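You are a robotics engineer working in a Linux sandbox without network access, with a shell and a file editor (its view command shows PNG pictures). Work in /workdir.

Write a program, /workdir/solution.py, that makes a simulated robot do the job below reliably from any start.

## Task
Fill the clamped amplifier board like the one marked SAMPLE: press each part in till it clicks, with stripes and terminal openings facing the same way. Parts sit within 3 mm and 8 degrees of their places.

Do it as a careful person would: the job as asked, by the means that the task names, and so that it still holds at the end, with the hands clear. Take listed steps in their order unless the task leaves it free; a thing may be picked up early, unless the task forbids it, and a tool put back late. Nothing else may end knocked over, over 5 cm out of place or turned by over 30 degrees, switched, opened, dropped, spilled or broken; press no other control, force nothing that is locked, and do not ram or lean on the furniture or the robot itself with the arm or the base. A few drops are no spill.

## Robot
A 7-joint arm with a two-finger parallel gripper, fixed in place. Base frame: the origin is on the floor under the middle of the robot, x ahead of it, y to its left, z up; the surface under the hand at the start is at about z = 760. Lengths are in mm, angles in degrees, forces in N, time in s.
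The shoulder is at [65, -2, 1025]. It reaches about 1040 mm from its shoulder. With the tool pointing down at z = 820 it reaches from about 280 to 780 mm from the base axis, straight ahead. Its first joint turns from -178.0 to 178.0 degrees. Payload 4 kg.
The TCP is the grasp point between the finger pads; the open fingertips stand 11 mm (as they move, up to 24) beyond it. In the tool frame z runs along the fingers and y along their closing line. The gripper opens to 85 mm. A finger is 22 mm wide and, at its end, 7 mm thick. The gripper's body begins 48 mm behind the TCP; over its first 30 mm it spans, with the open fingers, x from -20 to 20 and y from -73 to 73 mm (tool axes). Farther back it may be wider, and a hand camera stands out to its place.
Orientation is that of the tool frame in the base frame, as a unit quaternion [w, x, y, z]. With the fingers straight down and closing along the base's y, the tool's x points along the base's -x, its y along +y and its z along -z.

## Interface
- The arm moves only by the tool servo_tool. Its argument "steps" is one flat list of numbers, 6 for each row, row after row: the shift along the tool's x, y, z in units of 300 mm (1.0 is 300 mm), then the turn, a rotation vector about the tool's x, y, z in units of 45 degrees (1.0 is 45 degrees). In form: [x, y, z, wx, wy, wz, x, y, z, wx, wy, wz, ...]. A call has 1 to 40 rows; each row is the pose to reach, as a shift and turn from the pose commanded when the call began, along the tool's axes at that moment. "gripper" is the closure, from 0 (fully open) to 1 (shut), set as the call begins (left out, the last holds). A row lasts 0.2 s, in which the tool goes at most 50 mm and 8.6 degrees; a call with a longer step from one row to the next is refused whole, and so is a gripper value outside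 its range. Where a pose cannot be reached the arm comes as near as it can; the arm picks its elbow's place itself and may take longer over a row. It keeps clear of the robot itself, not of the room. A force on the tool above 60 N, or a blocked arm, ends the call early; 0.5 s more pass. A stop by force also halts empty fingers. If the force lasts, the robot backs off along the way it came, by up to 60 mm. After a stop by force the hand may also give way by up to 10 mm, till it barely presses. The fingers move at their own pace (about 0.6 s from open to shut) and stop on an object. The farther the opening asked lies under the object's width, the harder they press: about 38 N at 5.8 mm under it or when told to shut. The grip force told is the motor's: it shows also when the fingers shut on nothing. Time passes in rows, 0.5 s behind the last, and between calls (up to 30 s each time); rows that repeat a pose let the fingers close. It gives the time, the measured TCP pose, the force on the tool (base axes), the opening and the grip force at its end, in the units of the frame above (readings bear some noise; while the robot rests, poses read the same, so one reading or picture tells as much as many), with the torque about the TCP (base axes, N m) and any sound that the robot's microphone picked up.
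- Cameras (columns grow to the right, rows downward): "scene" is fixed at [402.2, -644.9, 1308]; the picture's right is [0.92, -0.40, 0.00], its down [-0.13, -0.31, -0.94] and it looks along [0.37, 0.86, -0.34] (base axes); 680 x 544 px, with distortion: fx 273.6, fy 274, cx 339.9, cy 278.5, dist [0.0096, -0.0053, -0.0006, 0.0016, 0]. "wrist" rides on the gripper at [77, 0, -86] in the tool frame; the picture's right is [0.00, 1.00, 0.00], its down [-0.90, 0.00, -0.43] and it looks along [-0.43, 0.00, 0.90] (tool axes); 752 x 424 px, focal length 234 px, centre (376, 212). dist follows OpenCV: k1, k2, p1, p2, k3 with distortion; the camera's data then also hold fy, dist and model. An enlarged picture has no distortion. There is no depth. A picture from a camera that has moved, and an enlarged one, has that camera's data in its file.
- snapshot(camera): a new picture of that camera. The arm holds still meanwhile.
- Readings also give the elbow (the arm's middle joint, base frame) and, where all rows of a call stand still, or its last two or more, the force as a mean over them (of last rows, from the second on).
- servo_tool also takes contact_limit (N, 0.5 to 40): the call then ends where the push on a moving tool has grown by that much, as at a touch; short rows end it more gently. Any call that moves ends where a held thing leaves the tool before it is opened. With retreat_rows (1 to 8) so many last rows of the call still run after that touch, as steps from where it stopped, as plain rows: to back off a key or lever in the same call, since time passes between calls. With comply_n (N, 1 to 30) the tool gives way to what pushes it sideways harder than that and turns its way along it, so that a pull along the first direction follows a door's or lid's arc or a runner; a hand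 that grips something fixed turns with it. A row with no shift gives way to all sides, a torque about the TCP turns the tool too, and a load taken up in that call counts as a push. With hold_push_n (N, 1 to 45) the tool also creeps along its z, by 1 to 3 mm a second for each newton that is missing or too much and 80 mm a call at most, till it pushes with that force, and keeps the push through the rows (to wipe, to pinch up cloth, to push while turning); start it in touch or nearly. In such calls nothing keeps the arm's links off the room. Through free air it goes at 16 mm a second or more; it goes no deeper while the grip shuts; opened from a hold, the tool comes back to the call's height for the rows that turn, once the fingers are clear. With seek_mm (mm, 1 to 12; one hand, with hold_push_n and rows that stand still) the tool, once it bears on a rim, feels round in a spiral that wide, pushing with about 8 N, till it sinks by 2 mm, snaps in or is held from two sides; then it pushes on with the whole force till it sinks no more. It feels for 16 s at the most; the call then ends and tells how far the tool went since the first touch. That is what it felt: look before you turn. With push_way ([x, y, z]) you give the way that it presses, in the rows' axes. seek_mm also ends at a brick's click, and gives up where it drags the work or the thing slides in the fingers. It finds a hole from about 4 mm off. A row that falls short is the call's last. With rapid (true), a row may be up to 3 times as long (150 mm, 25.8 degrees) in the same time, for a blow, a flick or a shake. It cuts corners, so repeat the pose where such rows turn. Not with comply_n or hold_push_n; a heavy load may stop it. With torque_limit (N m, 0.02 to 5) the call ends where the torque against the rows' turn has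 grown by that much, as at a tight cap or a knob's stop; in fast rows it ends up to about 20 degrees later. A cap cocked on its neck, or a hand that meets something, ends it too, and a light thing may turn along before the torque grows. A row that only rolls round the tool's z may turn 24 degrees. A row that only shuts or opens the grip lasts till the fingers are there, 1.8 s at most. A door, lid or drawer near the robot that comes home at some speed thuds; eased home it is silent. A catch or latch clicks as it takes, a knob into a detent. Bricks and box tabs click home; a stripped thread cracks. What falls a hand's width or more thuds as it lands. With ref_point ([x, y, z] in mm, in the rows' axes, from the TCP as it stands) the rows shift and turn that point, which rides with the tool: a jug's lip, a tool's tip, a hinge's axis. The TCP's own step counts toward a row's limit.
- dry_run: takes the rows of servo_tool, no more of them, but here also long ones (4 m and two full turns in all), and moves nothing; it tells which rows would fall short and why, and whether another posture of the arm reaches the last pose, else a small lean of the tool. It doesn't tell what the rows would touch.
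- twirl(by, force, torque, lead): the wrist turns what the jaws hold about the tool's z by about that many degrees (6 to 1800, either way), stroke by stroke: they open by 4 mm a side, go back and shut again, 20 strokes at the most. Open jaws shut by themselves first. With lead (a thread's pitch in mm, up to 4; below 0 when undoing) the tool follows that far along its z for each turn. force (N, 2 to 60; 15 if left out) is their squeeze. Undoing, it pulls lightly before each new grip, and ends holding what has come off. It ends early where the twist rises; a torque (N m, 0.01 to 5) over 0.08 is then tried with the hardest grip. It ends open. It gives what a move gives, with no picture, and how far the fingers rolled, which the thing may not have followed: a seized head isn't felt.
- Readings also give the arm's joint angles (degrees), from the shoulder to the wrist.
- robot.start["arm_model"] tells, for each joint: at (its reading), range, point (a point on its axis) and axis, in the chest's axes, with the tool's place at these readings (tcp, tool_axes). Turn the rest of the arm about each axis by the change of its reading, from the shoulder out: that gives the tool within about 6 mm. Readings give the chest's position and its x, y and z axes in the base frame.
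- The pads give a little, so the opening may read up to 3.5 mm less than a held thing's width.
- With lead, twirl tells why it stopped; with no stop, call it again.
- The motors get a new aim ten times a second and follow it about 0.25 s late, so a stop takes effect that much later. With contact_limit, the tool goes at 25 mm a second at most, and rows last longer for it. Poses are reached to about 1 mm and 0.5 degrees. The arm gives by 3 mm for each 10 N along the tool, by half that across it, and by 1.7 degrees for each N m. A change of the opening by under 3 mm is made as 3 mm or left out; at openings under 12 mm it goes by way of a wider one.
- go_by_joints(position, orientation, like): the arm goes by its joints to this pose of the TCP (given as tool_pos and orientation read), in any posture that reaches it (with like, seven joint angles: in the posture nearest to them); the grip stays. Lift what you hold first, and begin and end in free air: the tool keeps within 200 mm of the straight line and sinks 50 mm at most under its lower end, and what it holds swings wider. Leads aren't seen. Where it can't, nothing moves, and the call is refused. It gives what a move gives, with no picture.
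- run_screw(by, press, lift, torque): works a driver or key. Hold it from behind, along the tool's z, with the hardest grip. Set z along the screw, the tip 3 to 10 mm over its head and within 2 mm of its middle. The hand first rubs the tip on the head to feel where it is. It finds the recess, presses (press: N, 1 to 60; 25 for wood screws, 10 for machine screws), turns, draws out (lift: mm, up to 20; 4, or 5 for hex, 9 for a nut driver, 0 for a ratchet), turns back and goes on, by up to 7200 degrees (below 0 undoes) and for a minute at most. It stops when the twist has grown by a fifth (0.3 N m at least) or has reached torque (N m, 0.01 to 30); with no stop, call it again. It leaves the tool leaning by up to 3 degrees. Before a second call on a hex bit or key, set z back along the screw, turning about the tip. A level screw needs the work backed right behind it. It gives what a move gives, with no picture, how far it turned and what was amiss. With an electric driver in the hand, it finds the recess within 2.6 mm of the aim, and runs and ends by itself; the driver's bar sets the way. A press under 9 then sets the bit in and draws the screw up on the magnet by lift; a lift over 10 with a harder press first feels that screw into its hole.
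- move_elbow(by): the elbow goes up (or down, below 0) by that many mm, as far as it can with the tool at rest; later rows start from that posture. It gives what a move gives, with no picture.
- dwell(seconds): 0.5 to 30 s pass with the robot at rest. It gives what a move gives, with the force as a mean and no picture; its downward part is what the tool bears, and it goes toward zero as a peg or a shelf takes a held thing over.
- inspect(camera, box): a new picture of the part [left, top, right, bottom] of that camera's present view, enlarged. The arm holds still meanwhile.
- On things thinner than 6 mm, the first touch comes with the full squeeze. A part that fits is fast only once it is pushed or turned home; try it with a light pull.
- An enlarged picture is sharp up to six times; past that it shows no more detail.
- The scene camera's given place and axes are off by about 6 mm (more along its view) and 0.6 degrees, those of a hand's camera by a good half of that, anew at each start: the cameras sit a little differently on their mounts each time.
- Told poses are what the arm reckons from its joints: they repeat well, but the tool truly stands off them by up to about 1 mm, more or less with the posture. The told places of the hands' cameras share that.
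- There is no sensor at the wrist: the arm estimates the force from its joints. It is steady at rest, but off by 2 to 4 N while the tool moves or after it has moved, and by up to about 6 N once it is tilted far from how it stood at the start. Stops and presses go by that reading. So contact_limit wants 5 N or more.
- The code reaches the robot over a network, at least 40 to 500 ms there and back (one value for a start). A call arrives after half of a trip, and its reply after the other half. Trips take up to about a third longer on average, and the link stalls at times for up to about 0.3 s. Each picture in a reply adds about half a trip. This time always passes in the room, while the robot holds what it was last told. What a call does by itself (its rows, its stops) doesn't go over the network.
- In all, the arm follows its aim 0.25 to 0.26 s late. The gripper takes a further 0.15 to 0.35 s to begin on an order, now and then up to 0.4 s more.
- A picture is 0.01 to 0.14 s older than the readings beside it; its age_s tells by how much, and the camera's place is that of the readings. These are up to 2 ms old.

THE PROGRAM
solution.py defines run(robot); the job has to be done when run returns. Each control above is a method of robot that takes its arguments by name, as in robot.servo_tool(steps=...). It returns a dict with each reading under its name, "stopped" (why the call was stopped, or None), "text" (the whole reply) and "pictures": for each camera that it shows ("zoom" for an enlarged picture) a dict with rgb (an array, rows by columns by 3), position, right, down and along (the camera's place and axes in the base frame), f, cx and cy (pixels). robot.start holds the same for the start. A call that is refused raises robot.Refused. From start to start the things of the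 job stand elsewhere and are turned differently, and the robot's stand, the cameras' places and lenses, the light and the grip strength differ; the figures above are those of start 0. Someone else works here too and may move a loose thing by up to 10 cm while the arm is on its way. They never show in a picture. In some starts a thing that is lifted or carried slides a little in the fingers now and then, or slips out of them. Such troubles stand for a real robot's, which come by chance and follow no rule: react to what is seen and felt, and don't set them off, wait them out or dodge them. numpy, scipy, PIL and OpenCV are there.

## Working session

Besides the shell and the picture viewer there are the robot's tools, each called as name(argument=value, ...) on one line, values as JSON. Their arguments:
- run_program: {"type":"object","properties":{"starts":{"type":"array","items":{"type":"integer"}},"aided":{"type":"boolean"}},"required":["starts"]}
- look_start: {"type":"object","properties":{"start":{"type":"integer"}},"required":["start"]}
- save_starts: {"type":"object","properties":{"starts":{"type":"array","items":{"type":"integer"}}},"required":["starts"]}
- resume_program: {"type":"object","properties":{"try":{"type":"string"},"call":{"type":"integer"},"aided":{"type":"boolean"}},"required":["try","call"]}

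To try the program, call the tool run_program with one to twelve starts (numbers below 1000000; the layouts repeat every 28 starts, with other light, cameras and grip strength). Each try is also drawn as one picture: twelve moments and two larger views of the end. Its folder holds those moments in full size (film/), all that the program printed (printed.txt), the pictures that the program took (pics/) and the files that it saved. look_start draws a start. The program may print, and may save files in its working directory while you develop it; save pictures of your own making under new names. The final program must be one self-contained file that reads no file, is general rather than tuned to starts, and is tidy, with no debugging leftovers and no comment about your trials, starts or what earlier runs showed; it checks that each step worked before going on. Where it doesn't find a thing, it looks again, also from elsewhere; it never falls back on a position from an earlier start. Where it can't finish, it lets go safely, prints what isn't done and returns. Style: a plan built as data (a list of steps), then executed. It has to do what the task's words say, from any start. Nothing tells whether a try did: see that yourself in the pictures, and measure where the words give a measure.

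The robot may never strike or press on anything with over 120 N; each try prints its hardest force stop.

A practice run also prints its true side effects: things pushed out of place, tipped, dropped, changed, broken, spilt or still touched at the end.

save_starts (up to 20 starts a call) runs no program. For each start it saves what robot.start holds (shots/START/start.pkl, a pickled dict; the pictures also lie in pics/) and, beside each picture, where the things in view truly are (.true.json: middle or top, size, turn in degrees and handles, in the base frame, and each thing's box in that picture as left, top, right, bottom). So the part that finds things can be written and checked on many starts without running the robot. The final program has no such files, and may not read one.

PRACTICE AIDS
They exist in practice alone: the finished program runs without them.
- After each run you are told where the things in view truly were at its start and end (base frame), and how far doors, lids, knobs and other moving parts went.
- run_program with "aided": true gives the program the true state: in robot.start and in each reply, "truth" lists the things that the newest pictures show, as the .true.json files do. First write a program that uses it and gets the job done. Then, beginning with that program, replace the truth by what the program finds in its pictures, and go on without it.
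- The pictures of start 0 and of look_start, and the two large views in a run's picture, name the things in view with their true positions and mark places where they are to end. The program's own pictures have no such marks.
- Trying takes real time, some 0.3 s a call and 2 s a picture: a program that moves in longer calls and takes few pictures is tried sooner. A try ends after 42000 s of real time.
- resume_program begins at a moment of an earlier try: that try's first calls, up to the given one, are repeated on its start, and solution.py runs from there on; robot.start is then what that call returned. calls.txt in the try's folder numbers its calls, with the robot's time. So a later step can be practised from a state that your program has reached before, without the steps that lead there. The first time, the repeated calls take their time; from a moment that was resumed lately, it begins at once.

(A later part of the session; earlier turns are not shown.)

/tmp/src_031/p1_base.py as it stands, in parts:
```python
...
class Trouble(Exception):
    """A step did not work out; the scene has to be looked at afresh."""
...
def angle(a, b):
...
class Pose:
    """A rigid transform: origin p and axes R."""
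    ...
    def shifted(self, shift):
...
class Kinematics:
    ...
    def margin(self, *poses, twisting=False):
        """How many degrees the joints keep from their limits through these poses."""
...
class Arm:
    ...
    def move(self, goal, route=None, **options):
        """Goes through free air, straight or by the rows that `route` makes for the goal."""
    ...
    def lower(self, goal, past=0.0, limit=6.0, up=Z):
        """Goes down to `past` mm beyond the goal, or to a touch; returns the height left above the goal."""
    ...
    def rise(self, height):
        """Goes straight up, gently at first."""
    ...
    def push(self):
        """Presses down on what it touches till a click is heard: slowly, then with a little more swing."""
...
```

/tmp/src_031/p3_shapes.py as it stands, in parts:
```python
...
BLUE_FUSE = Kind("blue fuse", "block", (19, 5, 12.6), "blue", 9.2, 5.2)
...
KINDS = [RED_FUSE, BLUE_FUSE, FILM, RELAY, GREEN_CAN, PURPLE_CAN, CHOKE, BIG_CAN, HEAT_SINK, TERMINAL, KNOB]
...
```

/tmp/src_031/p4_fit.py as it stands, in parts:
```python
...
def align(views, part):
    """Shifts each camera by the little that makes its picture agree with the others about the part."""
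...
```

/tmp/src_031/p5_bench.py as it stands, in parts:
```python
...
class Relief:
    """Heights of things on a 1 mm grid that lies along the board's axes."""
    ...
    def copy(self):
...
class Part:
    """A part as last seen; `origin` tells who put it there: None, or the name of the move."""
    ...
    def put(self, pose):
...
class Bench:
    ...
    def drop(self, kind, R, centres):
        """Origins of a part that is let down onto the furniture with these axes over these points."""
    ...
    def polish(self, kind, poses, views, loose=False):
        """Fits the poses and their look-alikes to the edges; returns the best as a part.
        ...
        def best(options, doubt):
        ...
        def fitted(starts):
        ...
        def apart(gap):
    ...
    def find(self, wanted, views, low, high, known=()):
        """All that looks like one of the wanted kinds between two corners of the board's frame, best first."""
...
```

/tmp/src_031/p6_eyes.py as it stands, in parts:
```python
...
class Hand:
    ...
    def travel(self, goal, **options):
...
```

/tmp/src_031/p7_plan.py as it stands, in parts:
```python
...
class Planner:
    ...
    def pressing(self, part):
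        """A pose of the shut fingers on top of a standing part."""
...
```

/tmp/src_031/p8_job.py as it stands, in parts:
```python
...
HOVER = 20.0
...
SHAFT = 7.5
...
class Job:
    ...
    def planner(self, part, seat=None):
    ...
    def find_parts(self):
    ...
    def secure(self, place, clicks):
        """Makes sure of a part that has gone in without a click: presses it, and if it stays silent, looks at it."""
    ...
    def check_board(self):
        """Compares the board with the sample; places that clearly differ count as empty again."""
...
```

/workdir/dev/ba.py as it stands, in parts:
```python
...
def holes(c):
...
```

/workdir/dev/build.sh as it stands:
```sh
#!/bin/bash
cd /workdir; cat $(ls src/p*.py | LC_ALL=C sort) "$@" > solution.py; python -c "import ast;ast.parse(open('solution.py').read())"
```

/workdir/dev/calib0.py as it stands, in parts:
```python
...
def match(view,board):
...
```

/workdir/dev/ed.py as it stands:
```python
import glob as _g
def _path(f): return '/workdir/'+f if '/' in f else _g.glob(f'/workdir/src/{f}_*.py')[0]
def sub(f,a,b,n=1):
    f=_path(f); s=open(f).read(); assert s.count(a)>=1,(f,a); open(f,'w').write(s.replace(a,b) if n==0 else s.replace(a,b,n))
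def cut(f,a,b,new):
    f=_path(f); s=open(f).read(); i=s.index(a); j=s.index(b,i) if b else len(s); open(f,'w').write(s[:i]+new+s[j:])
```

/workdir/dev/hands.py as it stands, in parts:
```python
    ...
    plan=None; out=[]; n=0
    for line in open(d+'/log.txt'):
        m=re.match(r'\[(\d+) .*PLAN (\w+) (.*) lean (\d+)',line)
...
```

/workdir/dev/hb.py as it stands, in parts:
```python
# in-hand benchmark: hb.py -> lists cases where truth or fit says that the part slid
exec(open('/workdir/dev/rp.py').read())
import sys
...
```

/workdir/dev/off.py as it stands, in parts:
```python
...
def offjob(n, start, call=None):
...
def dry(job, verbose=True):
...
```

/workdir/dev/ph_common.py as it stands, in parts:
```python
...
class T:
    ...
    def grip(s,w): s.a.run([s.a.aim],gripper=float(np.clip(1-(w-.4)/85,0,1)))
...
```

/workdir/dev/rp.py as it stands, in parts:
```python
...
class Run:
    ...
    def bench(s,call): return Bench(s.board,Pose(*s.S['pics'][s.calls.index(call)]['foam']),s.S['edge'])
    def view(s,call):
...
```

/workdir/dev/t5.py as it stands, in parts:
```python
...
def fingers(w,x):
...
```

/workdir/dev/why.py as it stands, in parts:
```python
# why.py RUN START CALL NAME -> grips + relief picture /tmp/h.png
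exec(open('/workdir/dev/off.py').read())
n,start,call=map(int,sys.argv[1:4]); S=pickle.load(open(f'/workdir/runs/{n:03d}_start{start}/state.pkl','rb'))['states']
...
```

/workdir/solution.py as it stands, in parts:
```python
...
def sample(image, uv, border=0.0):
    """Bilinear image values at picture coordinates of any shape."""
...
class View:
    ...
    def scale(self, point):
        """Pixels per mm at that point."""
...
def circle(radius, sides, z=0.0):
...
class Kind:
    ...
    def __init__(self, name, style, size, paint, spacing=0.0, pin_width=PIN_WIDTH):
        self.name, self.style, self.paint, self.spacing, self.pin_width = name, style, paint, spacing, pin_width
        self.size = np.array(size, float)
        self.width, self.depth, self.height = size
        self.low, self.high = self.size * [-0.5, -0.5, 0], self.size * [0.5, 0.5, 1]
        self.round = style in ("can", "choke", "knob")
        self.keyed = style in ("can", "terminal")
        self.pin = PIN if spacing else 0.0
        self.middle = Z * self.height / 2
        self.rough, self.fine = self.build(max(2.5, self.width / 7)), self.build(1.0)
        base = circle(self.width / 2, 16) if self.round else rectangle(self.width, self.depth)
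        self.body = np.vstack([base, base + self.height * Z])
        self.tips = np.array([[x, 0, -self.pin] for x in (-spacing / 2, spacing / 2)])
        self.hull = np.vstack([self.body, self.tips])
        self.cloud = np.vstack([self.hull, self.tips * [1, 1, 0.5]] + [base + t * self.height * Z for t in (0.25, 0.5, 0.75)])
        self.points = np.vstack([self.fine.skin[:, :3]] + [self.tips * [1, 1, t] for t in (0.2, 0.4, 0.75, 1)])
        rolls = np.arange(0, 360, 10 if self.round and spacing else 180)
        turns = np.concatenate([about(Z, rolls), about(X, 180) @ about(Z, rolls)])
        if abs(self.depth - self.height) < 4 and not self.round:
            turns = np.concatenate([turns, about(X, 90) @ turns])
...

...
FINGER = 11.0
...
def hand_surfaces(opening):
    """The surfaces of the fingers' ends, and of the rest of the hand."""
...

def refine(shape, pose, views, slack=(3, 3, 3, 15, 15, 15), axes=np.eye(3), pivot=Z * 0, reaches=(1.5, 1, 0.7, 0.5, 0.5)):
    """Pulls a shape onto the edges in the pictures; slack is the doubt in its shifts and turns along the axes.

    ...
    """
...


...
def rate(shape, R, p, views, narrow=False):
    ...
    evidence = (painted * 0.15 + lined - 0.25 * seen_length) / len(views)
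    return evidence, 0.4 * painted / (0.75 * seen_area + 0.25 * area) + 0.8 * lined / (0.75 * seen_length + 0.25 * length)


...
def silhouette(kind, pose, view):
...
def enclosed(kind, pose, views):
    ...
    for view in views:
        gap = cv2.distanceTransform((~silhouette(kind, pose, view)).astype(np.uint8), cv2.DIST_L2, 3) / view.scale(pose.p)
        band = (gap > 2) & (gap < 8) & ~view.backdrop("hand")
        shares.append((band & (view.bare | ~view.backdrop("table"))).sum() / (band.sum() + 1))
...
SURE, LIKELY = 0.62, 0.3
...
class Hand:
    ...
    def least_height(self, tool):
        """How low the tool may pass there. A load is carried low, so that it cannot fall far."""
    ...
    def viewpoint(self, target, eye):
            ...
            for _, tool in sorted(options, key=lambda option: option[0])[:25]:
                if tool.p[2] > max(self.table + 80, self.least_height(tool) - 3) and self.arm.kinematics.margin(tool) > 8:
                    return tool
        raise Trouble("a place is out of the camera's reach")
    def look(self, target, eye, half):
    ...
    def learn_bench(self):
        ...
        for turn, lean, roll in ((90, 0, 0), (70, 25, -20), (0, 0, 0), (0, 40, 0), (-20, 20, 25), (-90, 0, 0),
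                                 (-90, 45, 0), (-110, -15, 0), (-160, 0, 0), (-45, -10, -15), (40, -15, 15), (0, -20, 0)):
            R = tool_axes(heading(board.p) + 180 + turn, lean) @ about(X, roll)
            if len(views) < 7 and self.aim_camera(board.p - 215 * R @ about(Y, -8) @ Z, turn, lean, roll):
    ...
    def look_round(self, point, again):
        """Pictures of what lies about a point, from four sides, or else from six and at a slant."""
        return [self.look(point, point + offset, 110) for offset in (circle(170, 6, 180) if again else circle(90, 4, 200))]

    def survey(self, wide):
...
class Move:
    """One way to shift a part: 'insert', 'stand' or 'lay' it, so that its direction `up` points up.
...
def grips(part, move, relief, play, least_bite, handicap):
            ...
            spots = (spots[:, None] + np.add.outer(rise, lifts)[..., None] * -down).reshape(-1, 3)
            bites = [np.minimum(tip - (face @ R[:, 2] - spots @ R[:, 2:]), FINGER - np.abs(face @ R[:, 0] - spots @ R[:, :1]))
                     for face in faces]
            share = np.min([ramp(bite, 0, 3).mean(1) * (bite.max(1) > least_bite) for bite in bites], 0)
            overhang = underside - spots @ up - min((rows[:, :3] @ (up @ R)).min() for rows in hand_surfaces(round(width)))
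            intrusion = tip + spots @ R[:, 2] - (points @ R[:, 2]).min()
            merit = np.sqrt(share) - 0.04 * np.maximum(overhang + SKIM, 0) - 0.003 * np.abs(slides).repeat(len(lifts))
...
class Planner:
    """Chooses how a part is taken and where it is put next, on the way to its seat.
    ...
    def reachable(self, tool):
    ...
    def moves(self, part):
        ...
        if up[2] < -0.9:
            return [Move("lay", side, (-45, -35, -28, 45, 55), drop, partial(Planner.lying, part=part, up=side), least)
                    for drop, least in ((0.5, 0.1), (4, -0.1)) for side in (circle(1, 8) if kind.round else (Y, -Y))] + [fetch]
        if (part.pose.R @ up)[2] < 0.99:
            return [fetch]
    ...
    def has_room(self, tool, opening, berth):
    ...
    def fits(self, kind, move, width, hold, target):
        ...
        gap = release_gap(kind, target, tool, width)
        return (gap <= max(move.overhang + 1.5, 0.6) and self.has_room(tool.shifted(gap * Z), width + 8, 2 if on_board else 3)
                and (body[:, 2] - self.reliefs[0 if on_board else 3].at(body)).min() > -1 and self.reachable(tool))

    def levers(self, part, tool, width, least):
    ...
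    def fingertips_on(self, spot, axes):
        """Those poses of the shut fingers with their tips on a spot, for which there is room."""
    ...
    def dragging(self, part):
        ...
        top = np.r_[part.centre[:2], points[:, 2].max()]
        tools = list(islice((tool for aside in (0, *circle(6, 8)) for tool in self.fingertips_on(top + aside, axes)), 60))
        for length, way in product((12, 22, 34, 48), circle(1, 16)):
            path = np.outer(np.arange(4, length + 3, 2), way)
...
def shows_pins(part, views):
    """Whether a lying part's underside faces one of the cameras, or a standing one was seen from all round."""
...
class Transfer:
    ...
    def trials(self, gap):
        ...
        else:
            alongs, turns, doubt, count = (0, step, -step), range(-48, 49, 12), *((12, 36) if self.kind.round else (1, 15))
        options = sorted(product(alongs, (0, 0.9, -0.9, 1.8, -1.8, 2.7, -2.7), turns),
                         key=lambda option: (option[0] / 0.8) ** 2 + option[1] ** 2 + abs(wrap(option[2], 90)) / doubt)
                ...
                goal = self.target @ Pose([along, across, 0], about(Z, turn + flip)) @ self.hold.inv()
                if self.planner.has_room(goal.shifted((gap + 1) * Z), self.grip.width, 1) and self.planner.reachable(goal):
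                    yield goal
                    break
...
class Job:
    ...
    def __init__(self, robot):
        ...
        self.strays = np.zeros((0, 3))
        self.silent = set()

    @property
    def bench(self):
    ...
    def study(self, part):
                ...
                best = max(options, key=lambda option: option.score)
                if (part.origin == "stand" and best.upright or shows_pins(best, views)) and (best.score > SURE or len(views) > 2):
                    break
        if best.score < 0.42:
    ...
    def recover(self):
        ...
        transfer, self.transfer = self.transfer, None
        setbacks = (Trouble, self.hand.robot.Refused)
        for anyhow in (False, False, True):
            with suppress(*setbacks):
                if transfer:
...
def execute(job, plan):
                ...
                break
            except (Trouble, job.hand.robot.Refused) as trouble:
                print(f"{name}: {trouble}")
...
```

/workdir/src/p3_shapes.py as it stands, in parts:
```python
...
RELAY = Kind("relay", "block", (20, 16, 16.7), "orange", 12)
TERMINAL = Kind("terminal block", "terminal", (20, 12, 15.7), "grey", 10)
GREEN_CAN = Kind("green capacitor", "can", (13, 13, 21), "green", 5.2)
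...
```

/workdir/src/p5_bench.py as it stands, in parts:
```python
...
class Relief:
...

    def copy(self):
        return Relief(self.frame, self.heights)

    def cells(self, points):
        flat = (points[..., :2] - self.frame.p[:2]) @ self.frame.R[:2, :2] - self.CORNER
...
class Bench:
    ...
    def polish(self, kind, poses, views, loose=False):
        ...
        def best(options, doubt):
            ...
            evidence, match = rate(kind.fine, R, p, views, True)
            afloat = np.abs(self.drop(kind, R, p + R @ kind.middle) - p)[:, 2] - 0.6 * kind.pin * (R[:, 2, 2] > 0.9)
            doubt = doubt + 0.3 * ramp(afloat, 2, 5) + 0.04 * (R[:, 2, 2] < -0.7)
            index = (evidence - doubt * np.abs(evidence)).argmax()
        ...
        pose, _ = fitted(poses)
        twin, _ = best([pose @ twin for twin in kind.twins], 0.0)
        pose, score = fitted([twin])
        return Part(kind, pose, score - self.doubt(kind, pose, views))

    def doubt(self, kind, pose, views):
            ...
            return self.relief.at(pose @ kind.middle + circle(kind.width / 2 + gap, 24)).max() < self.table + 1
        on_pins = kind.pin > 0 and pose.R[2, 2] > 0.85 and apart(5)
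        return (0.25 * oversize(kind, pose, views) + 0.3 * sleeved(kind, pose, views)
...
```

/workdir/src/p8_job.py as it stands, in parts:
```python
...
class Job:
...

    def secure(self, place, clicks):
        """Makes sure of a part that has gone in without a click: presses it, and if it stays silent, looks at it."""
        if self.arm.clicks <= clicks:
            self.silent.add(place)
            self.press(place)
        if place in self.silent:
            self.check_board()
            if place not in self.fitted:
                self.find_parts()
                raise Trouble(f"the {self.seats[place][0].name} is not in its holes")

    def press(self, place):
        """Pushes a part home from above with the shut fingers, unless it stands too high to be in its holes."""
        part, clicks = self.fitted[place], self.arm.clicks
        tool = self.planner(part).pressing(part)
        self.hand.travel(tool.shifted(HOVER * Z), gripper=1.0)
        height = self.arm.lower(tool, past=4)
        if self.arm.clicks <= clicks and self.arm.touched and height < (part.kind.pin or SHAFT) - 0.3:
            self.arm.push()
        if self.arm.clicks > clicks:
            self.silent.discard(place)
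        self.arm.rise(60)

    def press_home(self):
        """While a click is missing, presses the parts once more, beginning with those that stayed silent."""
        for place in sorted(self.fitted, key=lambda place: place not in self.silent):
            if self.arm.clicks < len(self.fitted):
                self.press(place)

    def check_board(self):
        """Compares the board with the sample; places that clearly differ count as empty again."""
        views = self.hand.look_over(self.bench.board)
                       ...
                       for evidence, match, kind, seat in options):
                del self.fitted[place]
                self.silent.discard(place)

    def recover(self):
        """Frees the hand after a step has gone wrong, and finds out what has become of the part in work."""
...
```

```bash
cd /workdir; cat > /tmp/e.py <<'E'
exec(open('/workdir/dev/ed.py').read())
sub('p5',"""            afloat = np.abs(self.drop(kind, R, p + R @ kind.middle) - p)[:, 2] - 0.6 * kind.pin * (R[:, 2, 2] > 0.9)
""","""            slotted = (R[:, 2, 2] > 0.9) & (p[:, 2] > self.table + 10)
            afloat = np.abs(self.drop(kind, R, p + R @ kind.middle) - p)[:, 2] - 0.6 * kind.pin * slotted
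""")
sub('p5',"""        twin, _ = best([pose @ twin for twin in kind.twins], 0.0)
        pose, score = fitted([twin])
""","""        twins = [pose @ twin for twin in kind.twins]
        groups = ([twin for twin in twins if (twin.R[2, 2] < -0.7) == inverted] for inverted in (False, True))
        pose, score = fitted([best(group, 0.0)[0] for group in groups if group])
""")
sub('p5',"pose.R[2, 2] > 0.85 and apart(5)","pose.R[2, 2] > 0.85 and (apart(5) or pose.p[2] < self.table + 3)")
cut('p8',"    def secure(self","    def press_home",'''    def secure(self, place, clicks):
        """Makes sure of a part that has gone in without a click: presses it, and if it stays silent, looks at it."""
        if self.arm.clicks <= clicks:
            self.silent.add(place)
            self.press(place)
        if place in self.silent:
            self.check_board()
        if place not in self.fitted:
            self.find_parts()
            raise Trouble(f"the {self.seats[place][0].name} is not in its holes")

    def vacate(self, place):
        del self.fitted[place]
        self.silent.discard(place)

    def press(self, place):
        """Pushes a part home from above with the shut fingers. One that stands too high is not in its holes."""
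        part, clicks = self.fitted[place], self.arm.clicks
        tool = self.planner(part).pressing(part)
        self.hand.travel(tool.shifted(HOVER * Z), gripper=1.0)
        height = self.arm.lower(tool, past=4)
        if self.arm.clicks <= clicks and self.arm.touched:
            if height < (part.kind.pin or SHAFT) - 0.3:
                self.arm.push()
            elif place in self.silent:
                self.vacate(place)
        if self.arm.clicks > clicks:
            self.silent.discard(place)
        self.arm.rise(60)

''')
sub('p8',"""                del self.fitted[place]
                self.silent.discard(place)

    def recover""","""                self.vacate(place)

    def recover""")
E
python /tmp/e.py; cat > dev/restudy.py <<'E'
# re-polish every recorded study with the present src; prints those that change
exec(open('/workdir/dev/rp.py').read())
import re,sys
np.set_printoptions(suppress=True,precision=1)
K={k.name:k for k in KINDS}; n=ch=0
for d in sys.argv[1:]:
    r=Run(int(d[:3]),int(d.split('start')[1])); last=0
    for l in open(r.dir+'/log.txt'):
        m=re.match(r'\[(\d+) \d+s\] study (\D+) at .* tilt (\d+) score (\S+) ',l)
        if not m or 'NOT' in l: continue
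        c=int(m[1]); 
        if c not in r.S['states'] or c not in r.calls: continue
        tilt=int(m[3])
        if 20<tilt<160 and m[2] not in ('relay','terminal block'): continue
        i=r.calls.index(c); tg=r.S['pics'][i]['target']; cs=[q['call'] for q in r.S['pics'][max(0,i-3):i+1] if np.allclose(q['target'],tg)]
        if len(cs)<2: continue
        vs=[r.view(x) for x in cs]; kind=K[m[2]]
        p=min((q for q in r.S['states'][c]['parts'] if q[0]==m[2]),key=lambda q:np.linalg.norm(q[1][0]-tg))
        part=Part(kind,Pose(*p[1])); align(vs,part)
        new=r.bench(c).polish(kind,[part.pose],vs,bool(p[3])); n+=1
        if angle(new.pose.R[:,2],part.pose.R[:,2])>10 or abs(new.score-float(m[4]))>.12: print(d,c,m[2],tilt,m[4],'->',round(angle(new.pose.R[:,2],Z)),round(new.score,2),l[l.find('ERR'):].strip() if 'ERR' in l else '',flush=True)
print(n)
E
(python dev/restudy.py 031_start42 031_start12 031_start13 031_start18 031_start29 > /tmp/r1.txt 2>&1 &) ; timeout 550 python dev/restudy.py 031_start39 031_start54 030_start15 030_start16 030_start21; cat /tmp/r1.txt
```

```text
151
031_start42 939 blue fuse 2 0.85 -> 180 0.59 ERR [-0.2 -0.6 -5.6] yaw -1 tilt 180
031_start13 663 relay 11 0.59 -> 5 0.7 ERR [-1.2 -0.3 -2.4] yaw 1 tilt 55
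```

```bash
cd /workdir; sleep 20; cat /tmp/r1.txt; cat src/p2*; cat src/p3b*
```

```text
031_start42 939 blue fuse 2 0.85 -> 180 0.59 ERR [-0.2 -0.6 -5.6] yaw -1 tilt 180
031_start13 663 relay 11 0.59 -> 5 0.7 ERR [-1.2 -0.3 -2.4] yaw 1 tilt 55
152


# ---------------------------------------------------------------- pictures

WIDTH, HEIGHT, FOCAL = 752, 424, 234.0
PAINTS = ["red", "blue", "yellow", "orange", "green", "purple", "dark", "grey", "white", "metal", "pin", "any", "shiny"]
HUES = {"red": (358, 13), "blue": (212, 18), "yellow": (48, 13), "orange": (22, 13), "green": (135, 40),
        "purple": (270, 26)}


def sample(image, uv, border=0.0):
    """Bilinear image values at picture coordinates of any shape."""
    flat = np.nan_to_num(uv.reshape(-1, 2) - 0.5, nan=-9).clip(-9, 9999).astype(np.float32)
    count = len(flat)
    grid = np.zeros((count // 1000 + 1, 1000, 2), np.float32)
    grid.reshape(-1, 2)[:count] = flat
    values = cv2.remap(image, grid, None, cv2.INTER_LINEAR, borderValue=(border,) * 4)
    return values.reshape(-1, *image.shape[2:])[:count].reshape(uv.shape[:-1] + image.shape[2:])


def blur(image, sigma):
    return cv2.GaussianBlur(image, (0, 0), sigma)


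def disc(radius):
    span = np.arange(-int(radius), int(radius) + 1)
    return (np.hypot(*np.meshgrid(span, span)) <= radius + 0.3).astype(np.uint8)


def morph(mask, operation, radius):
    return cv2.morphologyEx(mask.astype(np.uint8), operation, disc(radius)) > 0


def ramp(values, zero, one):
    return np.clip((values - zero) / (one - zero), 0, 1)


def pink(rgb):
    r, g, b = np.moveaxis(rgb + 1.0, -1, 0)
    return (r > 1.12 * g) & (b > g + 0.15 * (r - g)) & (b < 1.05 * r) & (g > 0.55 * r) & (r > 60)


def crimson(rgb):
    r, g, b = np.moveaxis(rgb + 1.0, -1, 0)
    return (r > 1.4 * g) & (r > 1.35 * b) & (r > 45) & ~pink(rgb)


def balanced(raw, balance):
    """A picture's colours at an even brightness, with the red and blue restored that overexposed pink has lost."""
    rgb = raw * np.float32(balance)
    r, g, b = np.moveaxis(blur(rgb, 1) + 1, -1, 0)
    washed = ramp(blur(raw[..., 0], 1) * 1.0, 240, 250) * ramp(np.minimum(r, b) / g, 1.0, 1.04)
    rgb = rgb + washed[..., None] * np.maximum(rgb[..., 1:2] * [1.19, 1, 1.07] - rgb, 0)
    return (rgb * 185 / max(np.percentile(rgb[::4, ::4].max(-1), 75), 30)).astype(np.float16)


class View:
    """A picture with its camera's place, and the maps that are made from it."""

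    def __init__(self, picture, correction=Pose(), balance=1.0):
        axes = np.array([picture["right"], picture["down"], picture["along"]]).T
        self.told = Pose(picture["position"], rot(rotvec(axes)))
        self.pose, self.tool = self.told @ correction, self.told @ MOUNT.inv()
        self.f, self.centre = picture["f"], np.array([picture["cx"], picture["cy"]])
        self.colours = balanced(picture["rgb"], balance)
        self.glare = blur(picture["rgb"], 1).min(-1) > 230
        self.size = np.array(self.colours.shape[1::-1])

    @property
    def rgb(self):
        return self.colours.astype(np.float32)

    def project(self, points, pose=None):
        pose = pose or self.pose
        local = (points - pose.p) @ pose.R
        return local[..., :2] / np.maximum(local[..., 2:], 1e-3) * self.f + self.centre

    def rays(self, uv):
        flat = (uv - self.centre) / self.f
        return np.concatenate([flat, np.ones_like(flat[..., :1])], -1) @ self.pose.R.T

    def ground(self, uv, z):
        """Where the rays through these pixels meet the level z."""
        rays = self.rays(uv)
        return self.pose.p + rays * ((z - self.pose.p[2]) / np.minimum(rays[..., 2:], -1e-3))

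    def inside(self, uv, rim=2):
        return ((uv > rim) & (uv < self.size - rim)).all(-1)

    def scale(self, point):
        """Pixels per mm at that point."""
        return self.f / max((point - self.pose.p) @ self.pose.R[:, 2], 1.0)

    def furnish(self, blocks, target):
        """Notes for each pixel which known block it shows, how far that is off, and its paint."""
        self.zoom = self.scale(target)
        rays = self.rays(np.indices(self.size // 2).T * 2.0 + 1)
        depth, owner = np.full(rays.shape[:2], 3000, np.float32), np.zeros(rays.shape[:2], np.uint8)
        for number, block in enumerate(blocks, 1):
            uv = self.project(block.corners()) / 2
            (left, top), (right, bottom) = np.clip([uv.min(0), uv.max(0) + 2], 0, self.size // 2).astype(int)
            window = np.s_[top:bottom, left:right]
            reach = block.hit(self.pose.p, rays[window])
            owner[window][reach < depth[window]] = number
            depth[window] = np.minimum(depth[window], reach)
        self.depth, self.owner = (image.repeat(2, 0).repeat(2, 1) for image in (depth, owner))
        self.backdrops = ["dark"] + [block.paint for block in blocks]
        return self

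    def backdrop(self, *names):
        """Where known blocks with one of these paints show, unless parts hide them."""
        return np.isin(self.backdrops, names)[self.owner]

    def hidden(self, points):
        """Whether known blocks stand between the camera and the points."""
        u, v = np.moveaxis(np.clip(self.project(points), 0, self.size - 1).astype(int), -1, 0)
        return self.depth[v, u] < (points - self.pose.p) @ self.pose.R[:, 2] - 2.5

    def shows(self, points, rim=2):
        return self.inside(self.project(points), rim) & ~self.hidden(points)

    @cached_property
    def foamy(self):
        """Where the picture has the foam's colour, or is too bright to tell."""
        return pink(blur(self.rgb, 1)) | self.glare

    @cached_property
    def tone(self):
        return blur(np.log(self.rgb + 12), max(0.7, 0.13 * self.zoom))

    def slopes(self):
        """The strength of the picture's edges against its grain, and twice their normals' angle."""
        smooth = blur(self.tone, max(0.7, 0.13 * self.zoom))
        across, down = cv2.Sobel(smooth, -1, 1, 0), cv2.Sobel(smooth, -1, 0, 1)
        xx, xy, yy = (across * across).sum(-1), (across * down).sum(-1), (down * down).sum(-1)
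        size = np.sqrt(xx + yy)
        return size / (np.median(size[::3, ::3]) + 0.03 / max(1, 0.2 * self.zoom)), np.arctan2(2 * xy, xx - yy)

    @cached_property
    def edges(self):
        """Edge directions as double-angle vectors, spread widely and narrowly."""
        size, double = self.slopes()
        pixels = np.indices(self.size).T + 0.5
        step = np.stack([np.cos(double / 2), np.sin(double / 2)], -1)
        ridge = (size > sample(size, pixels + step)) & (size >= sample(size, pixels - step))
        strength = ridge * ramp(size, 1.1, 3.5) * ~self.backdrop("hand")
        lines = (strength[..., None] * np.stack([np.cos(double), np.sin(double)], -1)).astype(np.float32)
        maps = []
        for sigma in (1.3 * self.zoom, max(1.0, 0.4 * self.zoom)):
            spread = blur(lines, sigma) * np.float32(2.5 * sigma)
            maps.append(spread / np.maximum(np.linalg.norm(spread, axis=-1, keepdims=True), 1))
        return np.array(maps, np.float16)

    @cached_property
    def bluish(self):
        """How much bluer than the table round about a pixel is, from 0 to 1."""
        smooth = blur(self.rgb + 12, 0.9 * self.zoom)
        blue = np.log(smooth[..., 2] / smooth[..., 0])
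        table = (np.abs(blue) < 0.16) & (smooth[..., 1] > 95) & self.backdrop("table")
        coded = np.clip(128 + 600 * np.where(table, blue, 0.02), 0, 255).astype(np.uint8)
        around = (cv2.medianBlur(coded, min(int(48 * self.zoom) | 1, 251)) - 128.0) / 600
        return ramp(blue - around, 0.01, 0.05).astype(np.float16)

    @cached_property
    def bare(self):
        """Where the bare foam shows, or the bare table: a wide, plain stretch that reaches the furniture."""
        smooth = blur(self.rgb, 1.5)
        walls = morph(self.slopes()[0] > 1.9, cv2.MORPH_CLOSE, 2)
        count, labels = cv2.connectedComponents((~walls).astype(np.uint8), connectivity=4)
        table = self.backdrop("table") & ~walls
        gap = cv2.distanceTransform(self.backdrop("table", "hand").astype(np.uint8), cv2.DIST_L2, 3)
        area, border = (np.bincount(labels[mask], None, count) / self.zoom ** 2
                        for mask in (table, table & (gap < 12 * self.zoom)))
        wide = (area > 600) & ((border > 150) | (area == area.max()))
        neutral = (smooth.max(-1) < 1.2 * smooth.min(-1)) & (smooth[..., 1] > 65)
        bare = (wide[labels] & ~walls & neutral & (self.bluish < 0.9)) | (self.foamy & self.backdrop("foam"))
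        return ~morph(morph(~bare, cv2.MORPH_OPEN, min(2.2 * self.zoom, 9)), cv2.MORPH_ERODE, 2)

    @cached_property
    def paints(self):
        """For each paint: 100 where it stands out from the backdrop, 0 where it tells nothing, -100 where absent."""
        hue, saturation, value = cv2.split(cv2.cvtColor(blur(self.rgb, 0.8), cv2.COLOR_RGB2HSV))
        foamless = ~pink(self.rgb)
        vivid = ramp(saturation, 0.24, 0.4) * ramp(value, 15, 35)
        match = {name: vivid * ramp(np.abs(wrap(hue - middle)), 1.4 * width, 0.8 * width)
                 for name, (middle, width) in HUES.items()}
        neutral = ramp(saturation, 0.36, 0.2) * foamless
        match["dark"] = ramp(value, 125, 85) * ramp(saturation * value, 45, 25)
        match["metal"] = neutral * ramp(value, 35, 65)
        match["grey"] = match["metal"] * np.maximum(self.bluish, self.backdrop("foam", "red"))
        match["white"] = match["pin"] = neutral * ramp(value, 70, 130)
        match["any"] = 1 - vivid * ramp(value, 60, 100) * foamless
        match["shiny"] = match["any"] * ramp(value, 35, 60)
        maps = []
        for name in PAINTS:
            news = np.where(self.backdrop(name), 0.15, 1.0)
            if name not in HUES:
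                news = np.where(self.backdrop("dark"), np.minimum(news, 0.5), news)
                news = np.where(self.bare, 0.5 if name == "grey" else -0.3, news)
            news = {"any": 0.3 + 0.4 * news, "shiny": 0.3 + 0.4 * news, "pin": 0}.get(name, news)
            maps.append((100 * (match[name] * (1 + news) - 1)).astype(np.int8))
        return np.stack(maps, -1)

    def patches(self, paint, size):
        """How much of a paint shows within about `size` mm of each pixel, from 0 to 1."""
        return blur(self.paints[..., PAINTS.index(paint)].clip(0) * np.float32(0.01), size * self.zoom)


# ---------------------------------------------------------------- the hand's shape

FINGER = 11.0
PAD = 34.0


def tip_reach(opening):
    """How far the fingertips stand beyond the TCP."""
    return np.sqrt(57.15 ** 2 - (opening / 2 - 6) ** 2) - 34.2


def finger_blocks(opening):
    """Corners of the blocks that make up both fingers, in the tool frame."""
    half, tip = opening / 2, tip_reach(opening)
    blocks = [([-FINGER, half, tip - 38], [FINGER, half + 7, tip]),
              ([-8, half + 7, tip - 40], [8, half + 13, tip - 7]),
              ([-15, max(0, half - 10), -50], [15, half + 29, tip - 38])]
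    return [(np.multiply(low, [1, side, 1]), np.multiply(high, [1, side, 1])) for low, high in blocks for side in (-1, 1)]


def palm_blocks(opening):
    """Corners of the blocks that make up the hand's body, its camera and the wrist."""
    side = max(opening / 2 + 52, 50)
    return [([-21, -side, -80], [21, side, -46]), ([-40, -45, -135], [40, 45, -74]),
            ([-54, -25, -115], [-28, 25, -76]), ([40, -17, -114], [90, 17, -77]), ([60, -17, -114], [98, 17, -92]),
            ([-48, -48, -165], [80, 48, -128]), ([-50, -50, -340], [50, 50, -160])]


def hand_boxes(tool, opening):
    return [Box(tool, low, high, "hand") for low, high in finger_blocks(opening) + palm_blocks(opening)[:1]]


def surface(blocks, pitch):
    """Points on the blocks' faces, each followed by its face's normal."""
    rows = []
    for low, high in blocks:
        low, high = np.minimum(low, high), np.maximum(low, high)
        lines = [np.linspace(a, b, int(np.ceil((b - a) / pitch)) + 1) for a, b in zip(low, high)]
        for axis, (side, level) in product(range(3), ((-1, low), (1, high))):
            face = np.meshgrid(*lines[:axis], level[axis], *lines[axis + 1:])
            points = np.stack(face, -1).reshape(-1, 3)
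            rows.append(np.hstack([points, np.tile(side * np.eye(3)[axis], (len(points), 1))]))
    return np.vstack(rows)


@cache
def hand_surfaces(opening):
    """The surfaces of the fingers' ends, and of the rest of the hand."""
    blocks = finger_blocks(opening)
    return surface(blocks[:4], 2.0), surface(blocks[4:] + palm_blocks(opening), 12.0)


def undersides(R, opening):
    """Points of both surfaces that face down when the tool has these axes, from the TCP."""
    return [rows[rows[:, 3:] @ R[2] < -0.05, :3] @ R.T for rows in hand_surfaces(round(opening))]
```

```bash
cd /workdir; cat src/p5b*; awk 'length>120{print FILENAME":"FNR": "length}' src/*.py
```

```text
# ---------------------------------------------------------------- finding the furniture

TABLE_GUESS = 760.0


def outline(width, depth):
    shape = Shape(4.0)
    shape.mark(rectangle(width, depth), Z)
    return shape.finish()


def white_balance(raw):
    """Gains that make the bright, pale table neutral."""
    colours = blur(raw.astype(np.float32), 2).reshape(-1, 3)
    pale = colours[(colours.min(1) > 0.8 * colours.max(1)) & (colours.max(1) < 245)]
    table = np.median(pale[pale[:, 1] >= np.percentile(pale[:, 1], 70)], 0)
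    return table[1] / table


def slabs(view, colour, z, size):
    """Poses of the level slabs of about that size and colour that lie within the picture, x along their length."""
    grid = Pose([-1100, -1100, z]) @ (2.0 * np.indices((1100, 1100)).T @ np.eye(2, 3))
    ahead = (grid - view.pose.p) @ view.pose.R[:, 2] > 10
    mask = colour(sample(blur(view.rgb, 0.7), view.project(grid))) & ahead
    mask = morph(morph(mask, cv2.MORPH_CLOSE, 6), cv2.MORPH_OPEN, 3)
    found = []
    for contour in cv2.findContours(mask.astype(np.uint8), cv2.RETR_EXTERNAL, cv2.CHAIN_APPROX_NONE)[0]:
        middle, sides, turn = cv2.minAreaRect(contour)
        if np.abs(2 * np.sort(sides)[::-1] / size - 1).max() < 0.2 and cv2.contourArea(contour) > 0.5 * np.prod(sides):
            found.append(Pose([*(2 * np.array(middle) - 1100), z], about(Z, turn + 90 * (sides[0] < sides[1]))))
    return [pose for pose in found if view.inside(view.project(pose @ rectangle(*size))).all()]


def facing_along(pose, way):
    """The slab's pose, turned half round if its x points against that way."""
    return pose if pose.R[:, 0] @ way > 0 else pose @ Pose(R=about(Z, 180))


def match_holes(view, board, darkness):
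    """Pixels of the board's holes in a picture, and the holes' numbers."""
    scale, red = view.scale(board.p), view.rgb[..., 0]
    around = cv2.morphologyEx(red, cv2.MORPH_CLOSE, np.ones((int(5 * scale) | 1,) * 2))
    _, _, stats, centres = cv2.connectedComponentsWithStats((red < darkness * around).astype(np.uint8))
    area = stats[:, 4] / scale ** 2
    pixels = centres[(area > 3) & (area < 30) & (stats[:, 4] > 0.4 * stats[:, 2] * stats[:, 3])
                     & view.inside(centres, 4 * scale)] + 0.5
    spots = board.inv() @ view.ground(pixels, board.p[2])
    pairs = np.zeros(0, int)
    for turn, stretch in product(np.arange(-5, 6), (0.97, 1, 1.03)):
        shifts = (HOLES - stretch * (spots @ about(Z, turn))[:, None]).reshape(-1, 3)
        near = np.flatnonzero(np.abs(shifts).max(1) < 30)
        if len(near):
            group = max(cKDTree(shifts[near]).query_ball_point(shifts[near], 1.5), key=len)
            pairs = max(pairs, near[group], key=len)
    spot, hole = np.divmod(pairs, len(HOLES))
    return pixels[spot], hole


def calibrate(views, board):
    """How the camera really sits on its mount, and the board's pose, from pictures of the board's holes."""
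    matches = [max(((view, *match_holes(view, board, darkness)) for darkness in (0.5, 0.6, 0.7)), key=lambda match: len(match[2]))
               for view in views]
    matches = [match for match in matches if len(match[2]) >= 12]
    if len(matches) < 4:
        raise Trouble("the board's holes are not to be seen")

    def poses(x):
        return Pose().nudged(x[:6]), board.nudged(np.r_[x[6:9], 0, 0, x[9]])

    def misfit(x):
        correction, placed = poses(x)
        terms = [x[:6] / [4, 4, 4, 0.5, 0.5, 0.5]]
        for (view, pixels, holes), slip in zip(matches, x[10:].reshape(-1, 6)):
            seen = view.project(placed @ HOLES[holes], view.told.nudged(slip) @ correction)
            terms += [(seen - pixels).ravel() / view.scale(placed.p) / 0.15, slip / [0.3, 0.3, 0.3, 0.05, 0.05, 0.05]]
        return np.concatenate(terms)
    return poses(least_squares(misfit, np.zeros(10 + 6 * len(matches)), loss="soft_l1").x)


def table_edge(board, views):
    """Where the table ends in front, as y in the board's frame."""
    ys = np.arange(-115, -260, -1.0)
    points = board @ np.stack(np.broadcast_arrays(np.arange(150, 400, 5.0), ys[:, None], -BOARD_LEVEL), -1)
    light = np.max([sample(view.rgb[..., 1], view.project(points)) * view.shows(points) for view in views], 0)
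    light = np.median(light, axis=1)
    return ys[np.argmax(np.r_[light[:-1] < 0.6 * np.percentile(light[:25], 70), True])]


def find_slots(view, foam):
    """The open slots in the foam, as their middles and lengths."""
    step = 0.25
    xs, ys = (np.arange(6 - size / 2, size / 2 - 6, step) for size in FOAM_SIZE)
    points = foam @ np.stack(np.broadcast_arrays(xs, ys[:, None], 0), -1)
    red, foamy = (sample(image, view.project(points)) for image in (view.rgb[..., 0], np.float32(view.foamy)))
    clear = view.shows(points, 4)
    around = cv2.morphologyEx(red, cv2.MORPH_CLOSE, np.ones((29, 1)))
    _, _, stats, centres = cv2.connectedComponentsWithStats(((red < 0.68 * around) & clear).astype(np.uint8))
    slots = []
    for (left, upper, length, width, area), centre in zip(stats[1:], centres[1:]):
        window = np.s_[max(upper - 10, 0):upper + width + 10, max(left - 10, 0):left + length + 10]
        rim = np.ones(red[window].shape, bool)
        rim[5:-5, 5:-5] = False
        if 7 < length * step < 32 and 2 < area / length * step < 4.2 and width * step < 5 \
                and (foamy * clear)[window][rim].mean() > 0.93:
            slots.append((foam @ [xs[0] + centre[0] * step, ys[0] + centre[1] * step, 0], length * step))
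    return slots


def find_strays(view, foam, parts):
    """Points that cover whatever lies on the foam apart from these parts."""
    ground = foam.inv() @ view.ground(np.indices(view.size).T + 0.5, foam.p[2])
    on_top = (np.abs(ground[..., :2]) < np.divide(FOAM_SIZE, 2) - 3).all(-1) & view.backdrop("foam")
    things = morph(on_top & ~view.foamy, cv2.MORPH_OPEN, 2.4 * view.zoom)
    _, labels, stats, _ = cv2.connectedComponentsWithStats(things.astype(np.uint8))
    taken = morph(view.backdrop("hand"), cv2.MORPH_DILATE, 3)
    for part in parts:
        taken |= silhouette(part.kind, part.pose, view)
    strays = things & ~np.isin(labels, labels[taken]) & (stats[labels, 4] > 50 * view.zoom ** 2)
    return view.ground(np.argwhere(strays)[:, ::-1] + 0.5, foam.p[2] + 8) + 16 * Z


def foam_came_along(before, after, point):
    """Whether the foam's slots and mottling round a point kept their place in the picture while the hand rose."""
    points = point + (0.7 * np.indices((140, 140)).reshape(2, -1).T - 49) @ np.eye(2, 3)
    then, now = before.project(points), after.project(points)

    def detail(view, uv):
        green = np.log(view.rgb[..., 1] + 12)
        foam = morph(view.foamy, cv2.MORPH_CLOSE, 2.5 * view.zoom) & ~view.backdrop("hand")
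        foam = morph(foam, cv2.MORPH_ERODE, 8).astype(np.float32)
        wide = blur(green * foam, 2 * view.zoom) / (blur(foam, 2 * view.zoom) + 1e-3)
        return sample((blur(green, 0.5 * view.zoom) - wide).clip(-0.1, 0.1) * foam, uv)
    first = unit(detail(before, then))
    return first @ unit(detail(after, then)) > max(first @ unit(detail(after, now)), 0.2)


def locate_sample(views, rough):
    """The sample's pose, from where its relays and film capacitors show and from its outline."""
    marks = [(place.at, kind) for place in PLACES for kind in place.kinds if kind in (RELAY, FILM)]
    turns = np.add.outer((0, 180), np.arange(-8, 9, 2)).ravel()
    shifts = (np.indices((41, 41)).reshape(2, -1).T * 2.0 - 40) @ np.eye(2, 3)
    votes = 0
    for view, (at, kind) in product(views, marks):
        points = rough @ (shifts[:, None] + about(Z, turns) @ (at.p + kind.height * Z))
        votes = votes + sample(view.patches(kind.paint, 4), view.project(points))
    shift, turn = np.unravel_index(votes.argmax(), votes.shape)
    pose, rim = rough @ Pose(shifts[shift], about(Z, turns[turn])), outline(*BOARD_SIZE)
    options = [refine(rim, pose.shifted(aside), views, (5, 5, 0.01, 0.01, 0.01, 3), reaches=(5, 3, 1.5, 1))[0]
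               for aside in (0, *circle(6, 8))]
    return max(options, key=lambda option: sum(judge(kind, [option @ at], views)[0][0] for at, kind in marks))


def read_place(views, frame, place):
    """Evidence, match, kind and seat for each way in which a place of a board may be filled, likeliest first."""
    options = []
    for kind, turn in product(place.kinds, (0, 180) if place.kinds[0].keyed else (0,)):
        seat = place.at @ Pose(R=about(Z, turn))
        pose = refine(kind.fine, frame @ seat, views, (1.5, 1.5, 1, 0.01, 0.01, 0.01))[0]
        evidence, match = judge(kind, [pose], views)
        options.append((evidence[0], match[0], kind, seat))
    return sorted(options, key=lambda option: -option[0])


def clutter_relief(bench, views, parts, before):
    """All space behind and beside the foam that neither these pictures nor earlier ones show to be empty.

    The things that lie about near the work are low; the tall ones stand farther back.
    """
    step, ceiling = 3, 150
    xs, ys = np.arange(-330, 700, step), np.arange(bench.edge + 8, 400, step)
    grid = bench.base @ np.stack(np.broadcast_arrays(xs, ys[:, None], 0.0), -1)
    beyond = bench.foam.inv() @ grid - [*np.divide(FOAM_SIZE, 2), 0]
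    solid = (beyond[..., :2].max(-1) > 6) & ((ys[:, None] > 80) | (xs > 150))
    for part in parts:
        solid &= part.box.distance(grid * [1, 1, 0] + part.centre * Z) > 5
    heights = np.zeros(solid.shape, np.float32)
    masks = [view.bare & ~view.backdrop("hand") for view in views]
    for z in range(2, ceiling, 5):
        points, votes = grid[solid] + z * Z, 0
        for view, mask in zip(views, masks):
            uv = view.project(points)
            u, v = np.clip(uv, 0, view.size - 1).astype(int).T
            votes += view.inside(uv) & mask[v, u]
        solid[solid] = votes < (2 if z < 40 else 1)
        heights[solid] = z + 4
    heights = ndimage.grey_opening(heights, 2)
    heights[heights > ceiling - 5] = 260
    back = ys[:, None] + 110 * (np.abs(xs - 385) > 255)
    heights = np.minimum(heights, np.interp(back, (200, 290, 320), (60, 100, 260)))
    relief = Relief(bench.board, bench.table)
    relief.add_points(grid.reshape(-1, 3) + heights.reshape(-1, 1) * Z)
    relief.heights = cv2.dilate(relief.heights, np.ones((step, step)))
    return Relief(bench.board, np.minimum(relief.heights, before.heights)) if before else relief
src/p3_shapes.py:159: 126
src/p3b_hand.py:20: 122
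src/p4_fit.py:43: 122
src/p4_fit.py:121: 122
src/p4_fit.py:151: 122
src/p5b_setup.py:63: 130
src/p6_eyes.py:66: 122
src/p6_eyes.py:112: 122
src/p6_eyes.py:160: 123
src/p7_plan.py:84: 126
src/p7_plan.py:87: 123
src/p7_plan.py:177: 127
src/p7_plan.py:193: 126
src/p7_plan.py:267: 122
src/p8_job.py:144: 123
src/p8_job.py:150: 123
src/p8_job.py:333: 130
```

```bash
cd /workdir; cat > /tmp/e.py <<'E'
exec(open('/workdir/dev/ed.py').read())
s=open('/workdir/src/p1_base.py').read()
open('/workdir/src/p1_base.py','w').write('''"""Fills the clamped amplifier board like the sample beside it.

The hand's camera measures the board, reads the sample and finds the parts by fitting their shapes to its pictures.
A part that lies on its side is laid on the foam, taken at a slant, stood in a slot and taken again from above.
Each part is then felt into its holes and pressed till it clicks, and the board is compared with the sample.
Lengths are in mm, angles in degrees.
"""

'''+s)
sub('p3',"""        self.cloud = np.vstack([self.hull, self.tips * [1, 1, 0.5]] + [base + t * self.height * Z for t in (0.25, 0.5, 0.75)])
""","""        belts = [base + t * self.height * Z for t in (0.25, 0.5, 0.75)]
        self.cloud = np.vstack([self.hull, self.tips * [1, 1, 0.5], *belts])
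""")
sub('p3b',"""    return [(np.multiply(low, [1, side, 1]), np.multiply(high, [1, side, 1])) for low, high in blocks for side in (-1, 1)]""",
"""    return [np.multiply(corners, [1, side, 1]) for corners in blocks for side in (-1, 1)]""")
sub('p4',"""axes=np.eye(3), pivot=Z * 0, reaches=(1.5, 1, 0.7, 0.5, 0.5)):""","""axes=np.eye(3), pivot=Z * 0,
           reaches=(1.5, 1, 0.7, 0.5, 0.5)):""")
sub('p4',"""    return evidence, 0.4 * painted / (0.75 * seen_area + 0.25 * area) + 0.8 * lined / (0.75 * seen_length + 0.25 * length)
""","""    match = 0.4 * painted / (0.75 * seen_area + 0.25 * area) + 0.8 * lined / (0.75 * seen_length + 0.25 * length)
    return evidence, match
""")
sub('p4',"""        gap = cv2.distanceTransform((~silhouette(kind, pose, view)).astype(np.uint8), cv2.DIST_L2, 3) / view.scale(pose.p)
""","""        outside = ~silhouette(kind, pose, view)
        gap = cv2.distanceTransform(outside.astype(np.uint8), cv2.DIST_L2, 3) / view.scale(pose.p)
""")
sub('p5b',"""for darkness in (0.5, 0.6, 0.7)), key=lambda match: len(match[2]))
               for view in views]""","""for darkness in (0.5, 0.6, 0.7)),
                   key=lambda match: len(match[2])) for view in views]""")
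sub('p6',"""                if tool.p[2] > max(self.table + 80, self.least_height(tool) - 3) and self.arm.kinematics.margin(tool) > 8:
""","""                high = tool.p[2] > max(self.table + 80, self.least_height(tool) - 3)
                if high and self.arm.kinematics.margin(tool) > 8:
""")
sub('p6',"""(-90, 45, 0), (-110, -15, 0), (-160, 0, 0), (-45, -10, -15), (40, -15, 15), (0, -20, 0)):""","""(-90, 45, 0), (-110, -15, 0), (-160, 0, 0), (-45, -10, -15), (40, -15, 15),
                                 (0, -20, 0)):""")
sub('p6',"""        return [self.look(point, point + offset, 110) for offset in (circle(170, 6, 180) if again else circle(90, 4, 200))]
""","""        offsets = circle(170, 6, 180) if again else circle(90, 4, 200)
        return [self.look(point, point + offset, 110) for offset in offsets]
""")
sub('p7',"""            bites = [np.minimum(tip - (face @ R[:, 2] - spots @ R[:, 2:]), FINGER - np.abs(face @ R[:, 0] - spots @ R[:, :1]))
                     for face in faces]
""","""            bites = [np.minimum(tip - (face @ R[:, 2] - spots @ R[:, 2:]),
                                FINGER - np.abs(face @ R[:, 0] - spots @ R[:, :1])) for face in faces]
""")
sub('p7',"""            overhang = underside - spots @ up - min((rows[:, :3] @ (up @ R)).min() for rows in hand_surfaces(round(width)))
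""","""            lowest = min((rows[:, :3] @ (up @ R)).min() for rows in hand_surfaces(round(width)))
            overhang = underside - spots @ up - lowest
""")
sub('p7',"""            return [Move("lay", side, (-45, -35, -28, 45, 55), drop, partial(Planner.lying, part=part, up=side), least)
                    for drop, least in ((0.5, 0.1), (4, -0.1)) for side in (circle(1, 8) if kind.round else (Y, -Y))] + [fetch]
""","""            sides = circle(1, 8) if kind.round else (Y, -Y)
            return [Move("lay", side, (-45, -35, -28, 45, 55), drop, partial(Planner.lying, part=part, up=side), least)
                    for drop, least in ((0.5, 0.1), (4, -0.1)) for side in sides] + [fetch]
""")
sub('p7',"""        return (gap <= max(move.overhang + 1.5, 0.6) and self.has_room(tool.shifted(gap * Z), width + 8, 2 if on_board else 3)
""","""        return (gap <= max(move.overhang + 1.5, 0.6)
                and self.has_room(tool.shifted(gap * Z), width + 8, 2 if on_board else 3)
""")
sub('p7',"""        tools = list(islice((tool for aside in (0, *circle(6, 8)) for tool in self.fingertips_on(top + aside, axes)), 60))
""","""        spots = [top, *(top + circle(6, 8))]
        tools = list(islice((tool for spot in spots for tool in self.fingertips_on(spot, axes)), 60))
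""")
sub('p8',"""            alongs, turns, doubt, count = (0, step, -step), range(-48, 49, 12), *((12, 36) if self.kind.round else (1, 15))
""","""            alongs, turns = (0, step, -step), range(-48, 49, 12)
            doubt, count = (12, 36) if self.kind.round else (1, 15)
""")
sub('p8',"""                if self.planner.has_room(goal.shifted((gap + 1) * Z), self.grip.width, 1) and self.planner.reachable(goal):
""","""                roomy = self.planner.has_room(goal.shifted((gap + 1) * Z), self.grip.width, 1)
                if roomy and self.planner.reachable(goal):
""")
sub('p8',"""                if (part.origin == "stand" and best.upright or shows_pins(best, views)) and (best.score > SURE or len(views) > 2):
""","""                plain = (part.origin == "stand" and best.upright) or shows_pins(best, views)
                if plain and (best.score > SURE or len(views) > 2):
""")
sub('p8',"""        self.silent = set()
""","""        self.silent = set()
        self.mishaps = (Trouble, robot.Refused, ValueError, IndexError)  # a fit that finds nothing raises the last two
""")
sub('p8',"""        setbacks = (Trouble, self.hand.robot.Refused)
""","")
sub('p8',"suppress(*setbacks)","suppress(*self.mishaps)",0)
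sub('p8',"except (Trouble, job.hand.robot.Refused) as trouble","except job.mishaps as trouble")
E
python /tmp/e.py; awk 'length>120{print FILENAME":"FNR": "length}' src/*.py; dev/build.sh; python - <<'E'
import ast,re
s=open('/workdir/solution.py').read(); t=ast.parse(s)
names=set()
for n in ast.walk(t):
    if isinstance(n,(ast.FunctionDef,ast.ClassDef)): names.add(n.name)
    if isinstance(n,ast.Name) and isinstance(n.ctx,ast.Store): names.add(n.id)
    if isinstance(n,ast.Attribute) and isinstance(n.ctx,ast.Store): names.add(n.attr)
    if isinstance(n,ast.alias): names.add(n.name)
print([n for n in names if len(re.findall(r'\b'+n+r'\b',s))<2])
# unused locals / args
for f in ast.walk(t):
    if isinstance(f,ast.FunctionDef):
        st={n.id for n in ast.walk(f) if isinstance(n,ast.Name) and isinstance(n.ctx,ast.Store)}|{a.arg for a in f.args.args}
        ld={n.id for n in ast.walk(f) if isinstance(n,ast.Name) and isinstance(n.ctx,ast.Load)}
        u=st-ld-{'_','self'}
        if u: print(f.name,u)
st={n.attr for n in ast.walk(t) if isinstance(n,ast.Attribute) and isinstance(n.ctx,ast.Store)}
print(st-{n.attr for n in ast.walk(t) if isinstance(n,ast.Attribute) and isinstance(n.ctx,ast.Load)})
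print(len(s.splitlines()))
E
```

```text
['copy', 'numpy', 'build_terminal', 'build_knob', 'build_fins', 'build_can', 'build_block', '__matmul__', 'build_choke']
set()
2499
```

```bash
cd /workdir; python - <<'E'
exec(open('/workdir/dev/ed.py').read())
sub('p5',"""    def copy(self):
        return Relief(self.frame, self.heights)

""","")
E
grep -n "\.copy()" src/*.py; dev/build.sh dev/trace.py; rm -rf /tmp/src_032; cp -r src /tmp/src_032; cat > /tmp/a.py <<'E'
exec(open('/workdir/dev/off.py').read())
job=offjob(31,42,939)
p=[p for p in job.parts if p.kind is BLUE_FUSE][0]
p.put((p.pose@p.kind.twins[2]).shifted(.6*Z))
dry(job)
E
timeout 500 python /tmp/a.py; df -h /workdir | tail -1
```

```text
0 F2 blue fuse [-213.  -94.   -7.] tilt 178:! lay(28,0.03)! stand(64,-0.00) insert(0,0.74) 32s
0 F1 red fuse [-141.  -41.  -11.] tilt 90:! lay(0,0.10)! stand(64,-0.00) insert(0,0.74) 16s
0 C6 purple capacitor [-41. -57.  12.] tilt 0: insert*(0,0.94) 3s
/dev/vda        252G  8.6G   73G  11% /
```

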